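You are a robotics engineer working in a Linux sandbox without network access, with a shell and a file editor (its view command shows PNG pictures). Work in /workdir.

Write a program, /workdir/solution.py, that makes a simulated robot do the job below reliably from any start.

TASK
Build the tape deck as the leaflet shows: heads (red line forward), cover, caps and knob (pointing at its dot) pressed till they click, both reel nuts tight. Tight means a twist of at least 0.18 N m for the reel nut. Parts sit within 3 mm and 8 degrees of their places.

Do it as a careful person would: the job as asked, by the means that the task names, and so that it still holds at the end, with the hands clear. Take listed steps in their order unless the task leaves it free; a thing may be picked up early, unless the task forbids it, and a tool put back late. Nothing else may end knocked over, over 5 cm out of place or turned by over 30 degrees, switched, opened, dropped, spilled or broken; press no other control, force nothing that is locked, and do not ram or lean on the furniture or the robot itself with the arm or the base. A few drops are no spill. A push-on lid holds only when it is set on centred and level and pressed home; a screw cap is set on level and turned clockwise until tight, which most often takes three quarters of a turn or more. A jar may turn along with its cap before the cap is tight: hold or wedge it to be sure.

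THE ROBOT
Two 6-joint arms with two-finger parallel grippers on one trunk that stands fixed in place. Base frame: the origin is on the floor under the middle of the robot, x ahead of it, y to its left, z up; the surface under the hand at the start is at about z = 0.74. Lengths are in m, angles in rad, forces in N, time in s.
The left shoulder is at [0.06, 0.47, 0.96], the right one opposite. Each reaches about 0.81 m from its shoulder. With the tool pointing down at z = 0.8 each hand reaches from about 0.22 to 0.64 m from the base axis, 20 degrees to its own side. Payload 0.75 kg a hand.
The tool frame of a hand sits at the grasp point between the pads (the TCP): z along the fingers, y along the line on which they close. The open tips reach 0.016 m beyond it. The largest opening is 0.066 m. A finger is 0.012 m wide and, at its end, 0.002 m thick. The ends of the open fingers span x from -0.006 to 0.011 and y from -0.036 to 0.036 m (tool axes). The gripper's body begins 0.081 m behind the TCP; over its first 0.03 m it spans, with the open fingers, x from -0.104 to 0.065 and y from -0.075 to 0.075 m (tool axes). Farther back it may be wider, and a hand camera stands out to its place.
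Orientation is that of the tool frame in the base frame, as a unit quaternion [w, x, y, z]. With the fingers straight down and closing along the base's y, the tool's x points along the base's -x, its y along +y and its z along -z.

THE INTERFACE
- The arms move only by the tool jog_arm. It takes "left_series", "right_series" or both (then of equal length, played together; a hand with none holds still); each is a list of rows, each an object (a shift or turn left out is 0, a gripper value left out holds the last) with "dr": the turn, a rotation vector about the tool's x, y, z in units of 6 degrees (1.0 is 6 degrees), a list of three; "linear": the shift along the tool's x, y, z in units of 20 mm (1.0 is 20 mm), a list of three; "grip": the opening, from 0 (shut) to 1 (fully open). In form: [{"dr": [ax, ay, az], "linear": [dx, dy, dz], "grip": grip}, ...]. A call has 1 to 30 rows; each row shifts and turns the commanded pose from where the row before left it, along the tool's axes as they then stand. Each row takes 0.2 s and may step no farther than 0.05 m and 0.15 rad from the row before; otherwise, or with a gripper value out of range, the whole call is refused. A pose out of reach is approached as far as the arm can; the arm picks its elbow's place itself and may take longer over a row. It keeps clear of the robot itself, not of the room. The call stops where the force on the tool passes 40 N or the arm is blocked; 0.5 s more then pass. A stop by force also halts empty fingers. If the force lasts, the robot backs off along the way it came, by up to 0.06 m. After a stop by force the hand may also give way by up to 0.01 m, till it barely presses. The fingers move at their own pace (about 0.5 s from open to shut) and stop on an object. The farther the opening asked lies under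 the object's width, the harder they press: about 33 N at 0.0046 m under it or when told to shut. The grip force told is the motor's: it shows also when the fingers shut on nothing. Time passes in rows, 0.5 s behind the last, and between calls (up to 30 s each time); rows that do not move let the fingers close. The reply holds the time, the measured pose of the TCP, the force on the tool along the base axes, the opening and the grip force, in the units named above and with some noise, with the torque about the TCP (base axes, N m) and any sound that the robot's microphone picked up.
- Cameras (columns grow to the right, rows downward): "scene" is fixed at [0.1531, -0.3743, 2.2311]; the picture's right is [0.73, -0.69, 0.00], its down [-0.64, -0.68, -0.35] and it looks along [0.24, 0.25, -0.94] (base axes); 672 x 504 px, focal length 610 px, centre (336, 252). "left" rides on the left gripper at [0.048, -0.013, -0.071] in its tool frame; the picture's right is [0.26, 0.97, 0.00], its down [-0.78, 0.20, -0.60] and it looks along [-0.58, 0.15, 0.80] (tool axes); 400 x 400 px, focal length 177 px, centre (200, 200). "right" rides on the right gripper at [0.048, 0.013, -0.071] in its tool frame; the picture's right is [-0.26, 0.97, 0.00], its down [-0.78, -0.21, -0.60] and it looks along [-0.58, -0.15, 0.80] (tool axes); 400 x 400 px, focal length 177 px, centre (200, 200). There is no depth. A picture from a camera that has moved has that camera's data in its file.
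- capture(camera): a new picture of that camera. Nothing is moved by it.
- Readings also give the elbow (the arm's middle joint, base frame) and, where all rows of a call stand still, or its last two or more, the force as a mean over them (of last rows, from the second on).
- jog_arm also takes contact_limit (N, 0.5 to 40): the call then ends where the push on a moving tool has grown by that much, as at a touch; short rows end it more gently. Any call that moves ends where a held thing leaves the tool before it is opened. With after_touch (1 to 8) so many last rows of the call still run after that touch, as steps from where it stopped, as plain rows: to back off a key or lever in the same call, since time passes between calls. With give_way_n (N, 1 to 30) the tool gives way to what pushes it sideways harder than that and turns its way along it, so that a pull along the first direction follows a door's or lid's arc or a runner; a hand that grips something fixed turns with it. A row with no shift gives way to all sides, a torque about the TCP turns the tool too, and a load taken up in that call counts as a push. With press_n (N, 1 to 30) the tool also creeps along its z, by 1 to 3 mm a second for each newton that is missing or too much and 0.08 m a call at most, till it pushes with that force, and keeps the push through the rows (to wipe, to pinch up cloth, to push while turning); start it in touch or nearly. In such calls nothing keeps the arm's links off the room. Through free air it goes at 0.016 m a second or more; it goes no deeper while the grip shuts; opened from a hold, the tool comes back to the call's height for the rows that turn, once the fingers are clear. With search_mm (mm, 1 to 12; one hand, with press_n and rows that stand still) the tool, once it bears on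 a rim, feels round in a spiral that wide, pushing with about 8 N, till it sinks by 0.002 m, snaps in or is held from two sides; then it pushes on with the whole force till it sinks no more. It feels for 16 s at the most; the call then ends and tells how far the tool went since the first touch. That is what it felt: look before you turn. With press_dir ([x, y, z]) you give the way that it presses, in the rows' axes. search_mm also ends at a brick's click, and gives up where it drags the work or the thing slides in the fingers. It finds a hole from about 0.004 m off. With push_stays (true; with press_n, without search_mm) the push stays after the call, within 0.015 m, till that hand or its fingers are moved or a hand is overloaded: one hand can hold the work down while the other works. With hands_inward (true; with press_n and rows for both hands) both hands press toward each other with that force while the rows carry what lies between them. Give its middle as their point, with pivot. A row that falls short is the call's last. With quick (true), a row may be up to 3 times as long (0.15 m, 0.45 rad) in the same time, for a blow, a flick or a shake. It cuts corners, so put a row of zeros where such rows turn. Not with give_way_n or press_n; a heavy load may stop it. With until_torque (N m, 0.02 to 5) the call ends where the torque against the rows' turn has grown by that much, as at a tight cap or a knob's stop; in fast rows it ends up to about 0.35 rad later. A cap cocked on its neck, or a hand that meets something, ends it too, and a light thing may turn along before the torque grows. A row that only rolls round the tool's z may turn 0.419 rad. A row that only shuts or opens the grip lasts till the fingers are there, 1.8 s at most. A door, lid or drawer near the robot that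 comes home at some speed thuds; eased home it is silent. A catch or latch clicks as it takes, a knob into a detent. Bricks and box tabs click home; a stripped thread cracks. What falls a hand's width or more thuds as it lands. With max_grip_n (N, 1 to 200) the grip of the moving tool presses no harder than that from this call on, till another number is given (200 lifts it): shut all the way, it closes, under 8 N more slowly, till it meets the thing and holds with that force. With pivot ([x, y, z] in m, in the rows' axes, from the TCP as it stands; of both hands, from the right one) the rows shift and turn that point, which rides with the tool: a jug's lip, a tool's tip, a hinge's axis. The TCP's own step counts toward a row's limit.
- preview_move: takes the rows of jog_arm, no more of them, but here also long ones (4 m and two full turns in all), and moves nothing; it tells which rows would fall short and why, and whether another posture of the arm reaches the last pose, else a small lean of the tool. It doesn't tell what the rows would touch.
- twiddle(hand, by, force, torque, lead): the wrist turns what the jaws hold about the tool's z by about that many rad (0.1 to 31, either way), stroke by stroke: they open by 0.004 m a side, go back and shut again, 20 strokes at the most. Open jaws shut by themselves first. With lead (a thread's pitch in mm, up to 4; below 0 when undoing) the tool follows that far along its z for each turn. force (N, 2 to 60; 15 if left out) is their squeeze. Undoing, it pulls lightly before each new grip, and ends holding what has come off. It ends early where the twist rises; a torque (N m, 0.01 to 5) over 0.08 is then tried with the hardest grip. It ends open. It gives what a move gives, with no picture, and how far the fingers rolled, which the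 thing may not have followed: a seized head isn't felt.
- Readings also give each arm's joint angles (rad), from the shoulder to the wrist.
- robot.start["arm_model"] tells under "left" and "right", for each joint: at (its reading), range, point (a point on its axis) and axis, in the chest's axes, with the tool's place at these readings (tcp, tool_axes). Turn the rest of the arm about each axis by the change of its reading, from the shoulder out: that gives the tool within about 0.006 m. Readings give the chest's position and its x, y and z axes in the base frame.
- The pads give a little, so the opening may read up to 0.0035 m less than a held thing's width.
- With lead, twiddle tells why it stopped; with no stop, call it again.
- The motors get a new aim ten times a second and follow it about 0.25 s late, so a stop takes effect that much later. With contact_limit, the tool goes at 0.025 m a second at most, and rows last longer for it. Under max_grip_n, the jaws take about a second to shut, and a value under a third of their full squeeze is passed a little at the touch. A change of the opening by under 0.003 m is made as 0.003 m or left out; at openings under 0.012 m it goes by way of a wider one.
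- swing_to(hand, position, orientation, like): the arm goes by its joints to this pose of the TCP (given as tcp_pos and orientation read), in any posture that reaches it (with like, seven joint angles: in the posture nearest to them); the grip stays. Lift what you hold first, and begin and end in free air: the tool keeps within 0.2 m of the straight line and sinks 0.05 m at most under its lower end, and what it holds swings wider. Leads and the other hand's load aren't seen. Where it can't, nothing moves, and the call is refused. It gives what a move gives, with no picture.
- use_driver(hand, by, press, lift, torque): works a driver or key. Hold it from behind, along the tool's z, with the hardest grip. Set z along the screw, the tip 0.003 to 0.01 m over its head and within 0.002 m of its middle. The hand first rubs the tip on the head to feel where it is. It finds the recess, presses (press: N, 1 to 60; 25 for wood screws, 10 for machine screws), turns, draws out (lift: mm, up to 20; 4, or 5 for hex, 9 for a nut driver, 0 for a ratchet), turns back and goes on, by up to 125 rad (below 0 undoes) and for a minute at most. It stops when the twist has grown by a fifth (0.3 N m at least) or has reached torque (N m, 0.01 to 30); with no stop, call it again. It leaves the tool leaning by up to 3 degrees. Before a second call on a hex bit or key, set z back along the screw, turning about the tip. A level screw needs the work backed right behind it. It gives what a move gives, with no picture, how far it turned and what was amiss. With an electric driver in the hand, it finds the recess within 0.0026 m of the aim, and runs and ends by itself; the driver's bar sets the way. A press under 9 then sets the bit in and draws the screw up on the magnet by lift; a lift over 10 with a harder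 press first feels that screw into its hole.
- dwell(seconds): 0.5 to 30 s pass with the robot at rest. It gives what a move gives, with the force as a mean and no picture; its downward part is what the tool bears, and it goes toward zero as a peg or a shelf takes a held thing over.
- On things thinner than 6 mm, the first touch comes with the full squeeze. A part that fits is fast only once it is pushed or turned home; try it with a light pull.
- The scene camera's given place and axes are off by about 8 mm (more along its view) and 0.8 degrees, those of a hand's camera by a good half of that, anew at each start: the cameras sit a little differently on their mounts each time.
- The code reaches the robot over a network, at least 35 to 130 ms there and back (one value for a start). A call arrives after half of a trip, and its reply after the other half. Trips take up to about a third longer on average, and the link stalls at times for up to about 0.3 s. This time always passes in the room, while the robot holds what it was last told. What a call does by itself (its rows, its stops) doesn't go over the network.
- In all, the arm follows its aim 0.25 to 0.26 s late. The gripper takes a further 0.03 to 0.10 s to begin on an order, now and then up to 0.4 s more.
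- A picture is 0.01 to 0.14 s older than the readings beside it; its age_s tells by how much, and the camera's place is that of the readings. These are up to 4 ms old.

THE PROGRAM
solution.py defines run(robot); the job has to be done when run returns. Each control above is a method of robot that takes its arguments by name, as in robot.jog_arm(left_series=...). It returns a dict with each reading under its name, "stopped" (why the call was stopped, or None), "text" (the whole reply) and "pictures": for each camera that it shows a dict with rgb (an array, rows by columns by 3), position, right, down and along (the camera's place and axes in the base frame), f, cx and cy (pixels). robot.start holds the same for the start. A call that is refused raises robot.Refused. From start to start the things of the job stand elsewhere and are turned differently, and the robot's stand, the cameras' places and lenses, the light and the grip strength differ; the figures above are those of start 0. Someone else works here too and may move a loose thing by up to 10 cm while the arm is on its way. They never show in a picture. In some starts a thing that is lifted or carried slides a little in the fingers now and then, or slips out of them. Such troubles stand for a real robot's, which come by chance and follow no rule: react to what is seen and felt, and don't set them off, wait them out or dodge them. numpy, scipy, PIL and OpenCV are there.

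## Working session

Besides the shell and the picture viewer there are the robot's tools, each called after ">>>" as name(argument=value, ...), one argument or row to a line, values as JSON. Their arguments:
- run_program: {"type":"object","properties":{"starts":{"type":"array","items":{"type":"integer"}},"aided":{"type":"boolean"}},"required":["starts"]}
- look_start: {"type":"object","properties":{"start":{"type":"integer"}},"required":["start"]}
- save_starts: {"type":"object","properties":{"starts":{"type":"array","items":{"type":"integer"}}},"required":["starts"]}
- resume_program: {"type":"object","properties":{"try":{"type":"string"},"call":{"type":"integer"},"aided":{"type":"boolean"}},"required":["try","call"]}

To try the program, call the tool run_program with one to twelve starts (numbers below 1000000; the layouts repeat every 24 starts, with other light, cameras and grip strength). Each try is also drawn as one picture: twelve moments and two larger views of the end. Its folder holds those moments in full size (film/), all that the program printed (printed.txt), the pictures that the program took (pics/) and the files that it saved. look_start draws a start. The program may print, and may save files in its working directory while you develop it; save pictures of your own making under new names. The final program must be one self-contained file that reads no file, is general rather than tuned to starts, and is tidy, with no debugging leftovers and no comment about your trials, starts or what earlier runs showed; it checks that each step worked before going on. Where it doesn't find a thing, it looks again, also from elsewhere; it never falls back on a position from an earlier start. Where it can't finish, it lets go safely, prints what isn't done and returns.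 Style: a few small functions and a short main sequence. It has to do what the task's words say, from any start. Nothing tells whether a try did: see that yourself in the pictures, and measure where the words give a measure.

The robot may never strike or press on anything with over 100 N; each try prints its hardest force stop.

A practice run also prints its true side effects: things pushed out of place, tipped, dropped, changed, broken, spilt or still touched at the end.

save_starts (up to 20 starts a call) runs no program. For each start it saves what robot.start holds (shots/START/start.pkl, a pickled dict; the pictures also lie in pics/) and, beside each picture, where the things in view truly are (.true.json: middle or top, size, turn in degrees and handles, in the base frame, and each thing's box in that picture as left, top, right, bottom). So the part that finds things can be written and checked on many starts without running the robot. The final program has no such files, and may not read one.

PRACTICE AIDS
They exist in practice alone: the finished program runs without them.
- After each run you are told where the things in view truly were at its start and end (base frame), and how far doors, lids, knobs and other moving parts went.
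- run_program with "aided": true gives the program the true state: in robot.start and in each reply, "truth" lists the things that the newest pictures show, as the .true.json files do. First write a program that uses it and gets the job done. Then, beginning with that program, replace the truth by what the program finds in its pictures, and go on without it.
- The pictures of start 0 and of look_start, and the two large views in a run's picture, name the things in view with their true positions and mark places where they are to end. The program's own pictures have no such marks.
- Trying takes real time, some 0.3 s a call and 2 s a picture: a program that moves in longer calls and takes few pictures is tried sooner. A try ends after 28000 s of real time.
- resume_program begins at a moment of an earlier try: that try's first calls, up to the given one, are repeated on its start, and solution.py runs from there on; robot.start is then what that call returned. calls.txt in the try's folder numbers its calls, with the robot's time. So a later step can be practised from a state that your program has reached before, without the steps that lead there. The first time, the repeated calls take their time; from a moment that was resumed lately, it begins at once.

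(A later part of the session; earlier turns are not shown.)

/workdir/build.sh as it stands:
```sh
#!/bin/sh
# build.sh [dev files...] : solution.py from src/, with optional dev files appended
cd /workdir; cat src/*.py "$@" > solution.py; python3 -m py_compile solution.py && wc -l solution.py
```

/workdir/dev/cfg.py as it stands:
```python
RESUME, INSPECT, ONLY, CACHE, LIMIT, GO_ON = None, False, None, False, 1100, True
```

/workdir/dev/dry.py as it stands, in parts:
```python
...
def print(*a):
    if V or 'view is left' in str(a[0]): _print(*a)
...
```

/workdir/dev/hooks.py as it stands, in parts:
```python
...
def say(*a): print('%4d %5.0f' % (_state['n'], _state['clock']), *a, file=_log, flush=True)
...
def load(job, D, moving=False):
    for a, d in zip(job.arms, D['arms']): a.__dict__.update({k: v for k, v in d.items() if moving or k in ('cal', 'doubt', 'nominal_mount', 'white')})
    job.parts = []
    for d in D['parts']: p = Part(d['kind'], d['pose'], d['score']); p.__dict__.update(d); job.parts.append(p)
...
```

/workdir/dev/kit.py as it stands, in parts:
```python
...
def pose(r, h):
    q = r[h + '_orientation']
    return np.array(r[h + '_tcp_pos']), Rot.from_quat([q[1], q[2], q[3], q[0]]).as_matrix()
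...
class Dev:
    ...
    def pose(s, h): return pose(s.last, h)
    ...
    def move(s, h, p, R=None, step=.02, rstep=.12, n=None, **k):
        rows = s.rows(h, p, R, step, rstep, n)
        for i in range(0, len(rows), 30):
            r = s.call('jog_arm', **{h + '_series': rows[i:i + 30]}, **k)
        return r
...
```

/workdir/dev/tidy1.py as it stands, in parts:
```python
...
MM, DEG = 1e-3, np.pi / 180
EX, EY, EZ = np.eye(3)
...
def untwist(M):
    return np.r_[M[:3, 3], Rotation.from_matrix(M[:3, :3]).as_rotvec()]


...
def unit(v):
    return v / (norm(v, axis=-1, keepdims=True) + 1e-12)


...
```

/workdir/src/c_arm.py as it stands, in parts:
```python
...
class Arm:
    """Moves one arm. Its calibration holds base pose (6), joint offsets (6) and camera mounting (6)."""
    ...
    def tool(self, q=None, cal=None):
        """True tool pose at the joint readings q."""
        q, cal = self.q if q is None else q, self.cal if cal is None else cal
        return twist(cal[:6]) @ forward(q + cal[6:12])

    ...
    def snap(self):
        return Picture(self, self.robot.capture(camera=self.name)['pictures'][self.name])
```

```bash
cd /workdir && cat runs/045_start166/printed.txt; grep -n "search_mm" runs/045_start166/calls.txt | head -20; head -3 runs/045_start166/calls.txt | cut -c1-300; for r in 042 043 044; do for d in runs/${r}_start*; do f=$d/dev.txt; [ -f $f ] && awk -v d=$d '/===== 3 cover/{p=1} /===== 4/{p=0} p && /searched|pressed|examined|pushed home|TROUBLE|gauge/{c++; s=s "\n   " $0; if ($0 ~ /searched/) n++} END{if(n>1) print d, n, s}' $f; done; done | cut -c1-200
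```

```text
The erase head is fitted.
The record head is fitted.
The play head is fitted.
Trouble with the cover: a pose is out of reach.
Trouble with the cover: the fingers did not close on it properly.
Trouble with the cover: it is hemmed in.
Trouble with the cover: it is hemmed in.
Trouble with the cover: it is hemmed in.
Stopped: no cover is to be found within reach. Not fitted: cover, knob, spacer, spacer, spacer, guide roller, guide roller, pinch roller, cap, cap, cap, reel table, reel table, full reel, empty reel, reel nut, reel nut.
1 2.2 s jog_arm
2 5.7 s jog_arm
3 5.8 s capture
runs/042_start133 4 
    306   610 gauge 1.19 was 0.82 shift [-0.94  0.04  0.96] turn [-0.    0.96 -0.  ]  w 45.8
    310   623 gauge 1.30 was 0.80 shift [-1.15  0.03  1.08] turn [-0.    0.79 -0.  ]  w 45.8
    318   652 searched False [ 7.59 -1.27  6.4 ] sank
    320   656 pressed False [ 9.75 -1.41 -0.17] [-1.1, -0.4, 1.6]
    328   674 examined cover [5.39 0.07 8.04 0.   0.   5.5 ] score 0.55
    348   707 gauge 1.04 was 0.42 shift [ 1.42 -0.18 -7.89] turn [-0.    2.04 -0.  ] SLID w 43.4
    350   712 gauge 0.72 was 0.60 shift [ 2.76 -0.05 -0.19] turn [ 0.   -0.79 -0.  ]  w 43.4
    358   741 searched False [1.84 0.81 4.41] sank
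    360   745 pressed False [4.69 2.13 0.08] [-0.3, 0.9, 2.7]
    367   753 examined cover [   6.55   -0.55    5.05   -0.     -0.   -174.37] score 0.56
    386   790 gauge 1.41 was 0.91 shift [ 4.97 -0.06  1.4 ] turn [0.   0.18 0.  ] SLID w 45.8
    388   796 gauge 1.26 was 1.22 shift [ 0.13 -0.03  0.31] turn [ 0.   0.2 -0. ]  w 45.8
    395   817 searched False [0.25 0.84 4.2 ] sank
    397   821 pressed False [2.   1.48 2.98] [-1.2, -0.5, -0.5]
    404   832 examined cover [ 0.62 -1.56  5.38  0.    0.   -0.19] score 1.09
    412   847 pushed home False [-1.05 -3.94 -1.56] [-1.2, -0.1, 3.6]
    418   853 examined cover [-0.29 -0.52  7.21  0.    0.   -0.7 ] score 1.23
    430   869 gauge 1.43 was 0.71 shift [-0.17 -0.05  4.46] turn [ 0.   -6.08  0.  ] SLID w 45.8
    432   870 gauge 1.43 was 1.43 shift [ 0.05 -0.01  0.02] turn [ 0.   -0.05 -0.  ]  w 45.8
    440   898 searched False [1.61 0.9  1.02] sank
    442   902 pressed True [ 1.    1.02 -2.08] [-1.8, 0.4, -2.0]
    449   910 examined cover [ 1.22  0.62  0.45  0.    0.   -0.26] score 1.39
runs/042_start136 3 
    323   630 gauge 1.57 was 1.37 shift [-0.09  0.06 -1.3 ] turn [-0.   -0.28 -0.  ]  w 45.9
    325   634 gauge 1.26 was 1.01 shift [-0.12  0.05 -1.49] turn [ 0.   -0.51  0.  ]  w 45.9
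    352   677 gauge 1.35 was 0.99 shift [ 0.81  0.04 -1.28] turn [ 0.    0.91 -0.  ]  w 45.9
    354   681 gauge 1.25 was 0.90 shift [ 0.53  0.04 -1.2 ] turn [-0.    0.62 -0.  ]  w 45.9
    359   696 searched False [ 2.96 -3.84  3.46] sank
    361   701 pressed False [ 4.5  -5.29  1.12] [-1.2, -0.2, -0.8]
    369   719 examined cover [5.44 0.39 6.48 0.   0.   4.33] score 0.57
    391   757 gauge 1.55 was 1.50 shift [-0.04 -0.05  0.29] turn [-0.    0.48 -0.  ]  w 45.9
    393   763 gauge 1.54 was 1.50 shift [-0.04 -0.02  0.22] turn [-0.    0.22 -0.  ]  w 45.9
    397   785 searched False [-0.63 -0.17  0.88] sank
    399   789 pressed False [ 0.15  0.87 -2.3 ] [-1.3, -1.6, -0.4]
    406   797 examined cover [   0.02    0.46    0.42   -0.     -0.   -179.94] score 1.17
    415   807 gauge 1.55 was 1.45 shift [ 0.1  -0.06  0.36] turn [ 0.   -0.44  0.  ]  w 45.9
    417   813 gauge 1.47 was 1.42 shift [ 0.05 -0.08  0.09] turn [ 0.   -0.27 -0.  ]  w 45.9
    420   826 searched False [ 0.63 -0.46  1.51] sank
    422   830 pressed True [ 2.53  1.44 -7.81] [2.3, 4.0, -7.6]
    429   842 examined cover [ 0.95  0.38  0.61  0.    0.   -0.58] score 1.30
runs/042_start142 3 
    371   743 gauge 1.28 was 1.08 shift [ 1.35 -0.   -0.96] turn [-0.   -0.57 -0.  ]  w 45.9
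    373   747 gauge 1.15 was 1.02 shift [ 0.26  0.   -1.03] turn [-0.    0.61  0.  ]  w 45.9
    380   768 searched False [ 4.94 -3.12  1.2 ] sank
    382   773 pressed False [ 6.75 -5.93 -2.87] [-1.8, 1.7, 3.0]
    390   789 examined cover [ 3.81  1.97  5.27  0.    0.   -2.81] score 0.92
    410   824 gauge 1.46 was 0.78 shift [-3.64  0.59 -4.09] turn [-0.   -5.63 -0.  ] SLID w 45.9
    412   827 gauge 1.38 was 1.17 shift [ 0.06  0.02 -1.28] turn [0.   0.83 0.  ]  w 45.9
    447   888 gauge 1.44 was 1.14 shift [ 0.88  0.   -1.26] turn [0.   0.18 0.  ]  w 45.9
    449   890 gauge 1.36 was 1.25 shift [ 0.83 -0.04 -0.14] turn [0.   0.16 0.  ]  w 45.9
    456   908 searched False [3.13 7.56 3.9 ] sank
    458   913 pressed False [3.11 8.73 1.8 ] [-3.0, -2.3, -0.5]
    465   926 examined cover [4.02 0.16 5.86 0.   0.   4.67] score 0.80
    488   965 gauge 1.13 was 0.88 shift [ 0.93 -0.02 -1.53] turn [ 0.   -0.14  0.  ]  w 45.3
    490   966 gauge 1.26 was 0.93 shift [ 1.33 -0.09 -4.79] turn [ 0.   -2.49  0.  ] SLID w 45.3
    492   967 gauge 1.25 was 1.21 shift [ 0.45 -0.04  0.13] turn [ 0.   -0.92  0.  ]  w 45.3
    500   996 searched False [ 2.95  1.45 -1.05] sank
    502  1001 pressed True [ 4.14  3.75 -5.09] [-3.5, -1.2, 2.8]
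    509  1010 examined cover [1.43 1.46 0.17 0.   0.   0.14] score 1.21
```

```bash
cd /workdir && cat dev/p.py; awk 'NR>=290 && NR<=470' runs/045_start166/calls.txt | awk '{printf "%s:%s:%s  ", $1,$2,substr($4,1,3)} END{print ""}'; ls runs/045_start166/pics | awk -F_ '{print $1}' | uniq | tr '\n' ' ' | cut -c1-1500
```

```text
"""p.py run start from to: raw pictures taken between two calls of a tidy run."""
import sys,glob,os,cv2,numpy as np
run,start,a,b=map(int,sys.argv[1:5]); d=glob.glob(f'/workdir/runs/{run:03d}_start{start}*')[0]
S=int(os.environ.get('S',260)); C=int(os.environ.get('C',6))
caps=[int(l.split()[0]) for l in open(d+'/calls.txt') if 'capture' in l]
fs=sorted(glob.glob(d+'/pics/*.png'),key=lambda f:int(os.path.basename(f).split('_')[0]))[-len(caps):]
ims=[]
for n,f in zip(caps,fs):
    if a<=n<=b:
        im=cv2.resize((255*(cv2.imread(f)/255)**.8).astype(np.uint8),(S,S),interpolation=cv2.INTER_AREA); cv2.putText(im,'%d %s'%(n,os.path.basename(f)[-9:-4].strip('_')),(3,14),0,.5,(0,255,255),1); ims.append(im)
ims+=[ims[0]*0]*(-len(ims)%C)
cv2.imwrite('/tmp/m.png',np.vstack([np.hstack(ims[i:i+C]) for i in range(0,len(ims),C)]))
290:557.8:jog  291:559.4:jog  292:561.1:jog  293:571.6:jog  294:572.9:jog  295:573.0:cap  296:574.2:jog  297:575.9:jog  298:577.5:jog  299:579.1:jog  300:580.8:jog  301:590.0:jog  302:591.3:jog  303:591.4:cap  304:592.5:jog  305:594.1:jog  306:595.8:jog  307:597.4:jog  308:599.1:jog  309:600.7:jog  310:602.3:jog  311:604.0:jog  312:616.2:jog  313:617.9:jog  314:618.0:cap  315:619.4:jog  316:625.5:jog  317:625.6:cap  318:627.1:jog  319:628.8:jog  320:630.0:jog  321:631.1:jog  322:632.5:jog  323:633.6:jog  324:637.2:jog  325:641.1:jog  326:641.2:cap  327:645.0:jog  328:645.8:jog  329:649.6:jog  330:649.8:cap  331:650.6:jog  332:653.1:jog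  333:655.2:jog  334:655.3:cap  335:658.5:jog  336:658.7:cap  337:662.3:jog  338:662.4:cap  339:667.8:jog  340:668.0:cap  341:669.2:jog  342:670.5:jog  343:672.1:jog  344:673.8:jog  345:675.8:jog  346:676.9:jog  347:677.9:jog  348:679.3:jog  349:680.2:jog  350:681.6:jog  351:685.7:jog  352:689.4:jog  353:689.5:cap  354:693.2:jog  355:694.0:jog  356:698.3:jog  357:698.4:cap  358:699.3:jog  359:700.9:jog  360:701.1:cap  361:701.9:jog  362:708.6:jog  363:709.6:jog  364:709.8:cap  365:710.6:jog  366:713.0:jog  367:713.2:cap  368:717.3:jog  369:721.0:jog  370:724.7:jog  371:724.8:cap  372:728.5:jog  373:729.3:jog  374:732.8:jog  375:732.9:cap  376:733.8:jog  377:735.2:jog  378:735.4:cap  379:736.2:jog  380:739.1:jog  381:739.2:cap  382:740.0:jog  383:743.3:jog  384:743.4:cap  385:747.3:jog  386:750.5:jog  387:754.2:jog  388:754.4:cap  389:758.1:jog  390:758.9:jog  391:762.4:jog  392:762.5:cap  393:763.3:jog  394:764.9:jog  395:765.0:cap  396:765.8:jog  397:768.7:jog  398:768.8:cap  399:769.7:jog  400:772.9:jog  401:773.0:cap  402:777.2:jog  403:780.5:jog  404:784.1:jog  405:784.2:cap  406:788.0:jog  407:789.0:jog  408:789.9:jog  409:794.1:jog  410:794.2:cap  411:795.1:jog  412:801.1:jog  413:801.3:cap  414:802.1:jog  415:805.4:jog  416:805.5:cap  417:806.4:jog  418:807.8:jog  419:807.9:cap  420:813.4:jog  421:814.4:jog  422:818.3:jog  423:818.4:cap  424:821.0:jog  425:821.2:cap  426:825.0:jog  427:825.2:cap  428:828.0:jog  429:828.2:cap  430:832.7:jog  431:833.6:jog  432:838.6:jog  433:838.8:cap  434:839.6:jog  435:843.9:jog  436:844.0:cap  437:844.9:jog  438:846.9:jog  439:847.0:cap  440:847.9:jog  441:849.9:jog  442:850.0:cap  443:850.9:jog  444:855.5:jog  445:855.6:cap  446:856.5:jog  447:858.5:jog  448:858.6:cap  449:859.5:jog  450:861.3:jog  451:861.4:cap  452:866.5:jog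  453:870.5:jog  454:870.6:cap  455:875.5:jog  456:876.4:jog  457:879.9:jog  458:880.0:cap  459:883.8:jog  460:888.5:jog  461:888.6:cap  462:891.1:jog  463:894.4:jog  464:894.5:cap  465:897.2:jog  466:897.4:cap  467:899.4:jog  468:899.5:cap  469:903.2:jog  470:903.3:cap  
000 004 006 009 011 014 018 021 023 026 028 030 033 035 038 040 044 047 049 051 054 058 061 063 066 068 071 073 076 078 080 083 085 088 090 093 1000 1002 1006 1009 1012 1015 1018 1020 1022 1024 1028 1031 1034 1037 1041 1044 1047 104 1050 1054 1057 1059 1061 1063 1065 1067 1070 1072 1074 1079 107 1082 1085 1088 1091 1095 1098 1102 1106 1109 1111 1113 1115 1117 1119 1122 1124 1126 1132 1135 1138 1141 1144 1147 1150 1156 1160 1163 1165 1167 1169 1171 1173 1175 1177 1179 128 130 136 138 140 143 145 157 160 176 178 181 183 186 196 198 216 218 222 224 226 228 231 242 246 248 262 264 266 268 273 283 285 302 304 308 310 313 315 317 328 330 338 347 358 362 371 375 379 382 384 386 399 404 407 411 414 418 423 426 429 432 436 440 443 446 450 454 459 462 465 468 473 475 477 479 483 486 489 492 495 499 502 505 509 512 515 517 519 521 524 527 529 531 536 539 542 545 548 551 555 559 564 569 571 573 575 577 579 583 585 587 592 595 598 601 604 607 610 615 619 622 624 626 628 630 632 634 636 638 642 645 649 652 656 658 660 662 666 669 672 675 678 681 684 689 694 698 703 705 707 709 711 714 716 718 724 727 730 733 736 739 742 746 750 753 755 757 760 762 764 767 769 771 776 779 782 785 788 791 794 798 803 806 808 810 812 814 816 818 820 822 826 829 832 835 838 840 842 845 849 852 855 858 861 864 867 871 876 879 881 883 885 887 890 893 895 897 902 905 908 911 914 917 920 924 929 932 935 937 939 941 943 946 948 950 955 958 961 964 967 970 973 978 982 986 988 990 992 994 996 998 
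```

```bash
cd /workdir && python3 - <<'E'
import json,glob
f=sorted(glob.glob('shots/22/*.true.json')+glob.glob('shots/22/pics/*.true.json'))
print(f)
d=json.load(open(f[0]))
print(json.dumps(d)[:2500])
E
sed -n 1,40p src/b_room.py; cat dev/st.sh; ls dev
```

```text
['shots/22/pics/000_left.true.json', 'shots/22/pics/000_right.true.json', 'shots/22/pics/000_scene.true.json']
{"time_s": 0.0, "things": [{"name": "reel table", "centre": [0.597, 0.355, 0.748], "size": [0.05, 0.05, 0.016], "yaw": -109.0, "tilt": 0, "foot_top_z": [0.74, 0.756], "box": [171, 198, 192, 219]}, {"name": "full reel", "centre": [0.695, 0.227, 0.782], "size": [0.127, 0.127, 0.012], "yaw": -101.0, "tilt": 0, "foot_top_z": [0.776, 0.788], "box": [101, 208, 146, 250]}, {"name": "reel table", "centre": [0.684, -0.503, 0.748], "size": [0.05, 0.05, 0.016], "yaw": -78.0, "tilt": 0, "foot_top_z": [0.74, 0.756]}, {"name": "empty reel", "centre": [0.663, -0.327, 0.782], "size": [0.127, 0.127, 0.012], "yaw": -69.0, "tilt": 0, "foot_top_z": [0.776, 0.788]}, {"name": "roller spacer", "centre": [0.375, -0.048, 0.745], "size": [0.016, 0.016, 0.01], "yaw": 33.0, "tilt": 0, "foot_top_z": [0.74, 0.75]}, {"name": "guide roller", "centre": [0.373, -0.179, 0.747], "size": [0.026, 0.026, 0.014], "yaw": -128.0, "tilt": 0, "foot_top_z": [0.74, 0.754]}, {"name": "roller spacer", "centre": [0.483, 0.244, 0.757], "size": [0.016, 0.016, 0.01], "yaw": 73.0, "tilt": 0, "foot_top_z": [0.752, 0.762], "box": [140, 146, 149, 156]}, {"name": "guide roller", "centre": [0.634, -0.409, 0.747], "size": [0.026, 0.026, 0.014], "yaw": 116.0, "tilt": 0, "foot_top_z": [0.74, 0.754]}, {"name": "roller spacer", "centre": [0.419, 0.309, 0.757], "size": [0.016, 0.016, 0.01], "yaw": 162.0, "tilt": 0, "foot_top_z": [0.752, 0.762], "box": [179, 127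, 188, 136]}, {"name": "pinch roller", "centre": [0.413, -0.37, 0.747], "size": [0.032, 0.032, 0.014], "yaw": -106.0, "tilt": 0, "foot_top_z": [0.74, 0.754]}, {"name": "reel nut", "centre": [0.443, -0.514, 0.749], "size": [0.028, 0.028, 0.018], "yaw": -95.0, "tilt": 0, "foot_top_z": [0.74, 0.758]}, {"name": "reel nut", "centre": [0.55, -0.509, 0.761], "size": [0.028, 0.028, 0.018], "yaw": 177.0, "tilt": 0, "foot_top_z": [0.752, 0.77]}, {"name": "roller cap", "centre": [0.378, -0.268, 0.746], "size": [0.016, 0.016, 0.013], "yaw": 173.0, "tilt": 0, "foot_top_z": [0.74, 0.753]}, {"name": "roller cap", "centre": [0.491, -0.372, 0.758], "size": [0.016, 0.016, 0.013], "yaw": -63.0, "tilt": 0, "foot_top_z": [0.752, 0.765]}, {"name": "roller cap", "centre": [0.508, -0.433, 0.758], "size": [0.016, 0.016, 0.013], "yaw": -91.0, "tilt": 0, "foot_top_z": [0.752, 0.765]}, {"name": "erase head", "centre": [0.458, 0.212, 0.758], "size": [0.02, 0.022, 0.028], "yaw": -92.0, "tilt": 0, "foot_top_z": [0.744, 0.772], "box": [122, 126, 137, 142]}]}

# ---------------------------------------------------------------- the deck, the gripper and room to move

PLATE = np.array([134.6, 161.7]) * MM
TABLE, TABLE_EDGE = -74.5 * MM, -235 * MM
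GUIDE_POSTS, PINCH_POST, CAPSTAN = [(-40, 138), (-40, -138)], (-92, -94), (-69, -94)
SPINDLES, KNOB_SHAFT, SOCKETS = [(58, 80), (58, -80)], (-103, 124.5), [(-68, 49), (-68, 12), (-68, -25)]
OPEN, TIP, TIP_MIDDLE = 66 * MM, 15.5 * MM, 3 * MM
PLATFORM = np.array([.11, -.13])    # front and top of the robot's platform, from a shoulder


def box_points(xs, ys, zs, step=1000):
    """Points on the faces of a box given in mm."""
    axes = [np.linspace(a, b, int(np.ceil((b - a) / s)) + 1) for (a, b), s in zip((xs, ys, zs), np.broadcast_to(step, 3))]
    P = np.stack(grid(*axes), -1)
    return P[((P == P.min(0)) | (P == P.max(0))).any(1)] * MM


def finger_points(width):
    """Points on both fingers at an opening, shape (2, n, 3)."""
    z = np.array([15.5, 12, 8, 3, -3, -10, -18, -27, -37, -50, -64])
    back = np.minimum(15.5 - z, 67)
    low, high, inner, outer = -2 - .38 * back, 8 + .3 * back, .08 * back, 2 + .39 * back
    P = np.concatenate([np.c_[low + a * (high - low), width / 2 / MM + y, z] for a in (0, .3, .7, 1) for y in (inner, outer)])
    return np.stack([P, P * [1, -1, 1]]) * MM


BODY = np.concatenate([box_points((-18, 18), (-75, 75), (-100, -76), (18, 14, 24)),
                       box_points((40, 65), (-28, 28), (-100, -80), (13, 14, 20)),
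                       box_points((-35, 25), (-25, 25), (-220, -110), (60, 25, 28)),
                       place(shift(-.106, 0, -.099) @ turn(EY, 25 * DEG), box_points((0, 66), (-25, 25), (-25, 0), (17, 13, 25)))])
HULL = np.r_[BODY[::3], box_points((-35, 25), (-25, 25), (-230, -220)), finger_points(OPEN)[:, [11, 18, 20, 77, 84, 86]].reshape(-1, 3)]


def clear_of_self(tools):
    """Whether the gripper keeps off the arm's own column and platform, for tool poses in the shoulder's frame."""
    x, y, z = np.moveaxis(place(tools, HULL), -1, 0)
    column = x ** 2 + y ** 2 + np.maximum(z + .03, 0) ** 2
    platform = np.maximum(x - PLATFORM[0], 0) ** 2 + np.maximum(z - PLATFORM[1], 0) ** 2
    return ((column > .11 ** 2) & (platform > .014 ** 2)).all(-1)
#!/bin/sh
# st.sh run start step [grep -v pattern]
awk -v s="$3" '/=====/{on=($4==s)} on' /workdir/runs/0$1_start$2/dev.txt | grep -vE "${4:-identify|lined up|at grasp}" | sed -E 's/ +/ /g; s/\[ /[/g; s/ \]/]/g; s/np\.//g' | cut -c1-${5:-150}
ba0.py
ba1.pkl
ba1.py
ba2.py
ba3.pkl
ba3.py
ba4.pkl
ba4.py
ba5.py
cfg.py
colours.pkl
cramp.py
cramp2.py
decks.pkl
decks.py
dry.py
edit.py
exp1.py
exp10.py
exp2.py
exp3.py
exp4.py
exp5.py
exp6.py
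exp7.py
exp8.py
exp9.py
gap.py
geo.py
gripview.py
hooks.py
j.sh
k2.py
kinfit.py
kit.py
o.py
off.py
p.py
selfcol.pkl
st.sh
strip.py
sum.py
t_acc.py
t_cov.py
t_cov2.py
t_fail.py
t_far.py
t_ins.py
t_loc.py
t_mem.py
t_plan.py
t_stock.py
t_survey.py
tidy1.py
top.py
v.py
vis0.py
```

```bash
cd /workdir && cp -r src src_v15 && cat > dev/exp11.py <<'E'
def _tell(tag, arm):
    arm.snap(); T = _state['truth'] or []
    T = T.get('things', T) if isinstance(T, dict) else T
    say(tag, [(t['name'], t['centre'], t['yaw'], t.get('tilt')) for t in T if 'head' in t['name']])
_line_up = line_up
def line_up(part, move, height, aside=np.zeros(3)):
    _line_up(part, move, height, aside)
    if part.kind == 'cover' and sys._getframe(1).f_code.co_name == 'insert':
        say('GEOM', move.arm.name, 'outward', unit((move.pose[:3, 3] - move.arm.cal[:3]) * [1, 1, 0]), 'tool z', move.tool()[:3, 2], 'held', untwist(inv(move.pose) @ move.arm.tool() @ inv(move.grasp)) * np.repeat([1e3, 1 / DEG], 3))
        _tell('TRUTH before', move.arm)
_press = Arm.press
def _press2(self, force, rows=2, way=-EZ, **o):
    _press(self, force, rows, way, **o)
    f = sys._getframe(1)
    if f.f_code.co_name == 'insert' and f.f_locals['part'].kind == 'cover': _tell('TRUTH after', self)
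Arm.press = _press2
E
echo "RESUME, INSPECT, ONLY, CACHE, LIMIT, GO_ON = None, False, [0,1,2,3], False, 1100, True" > dev/cfg.py && ./build.sh dev/hooks.py dev/cfg.py dev/exp11.py dev/exp8.py
```

```text
2282 solution.py
```

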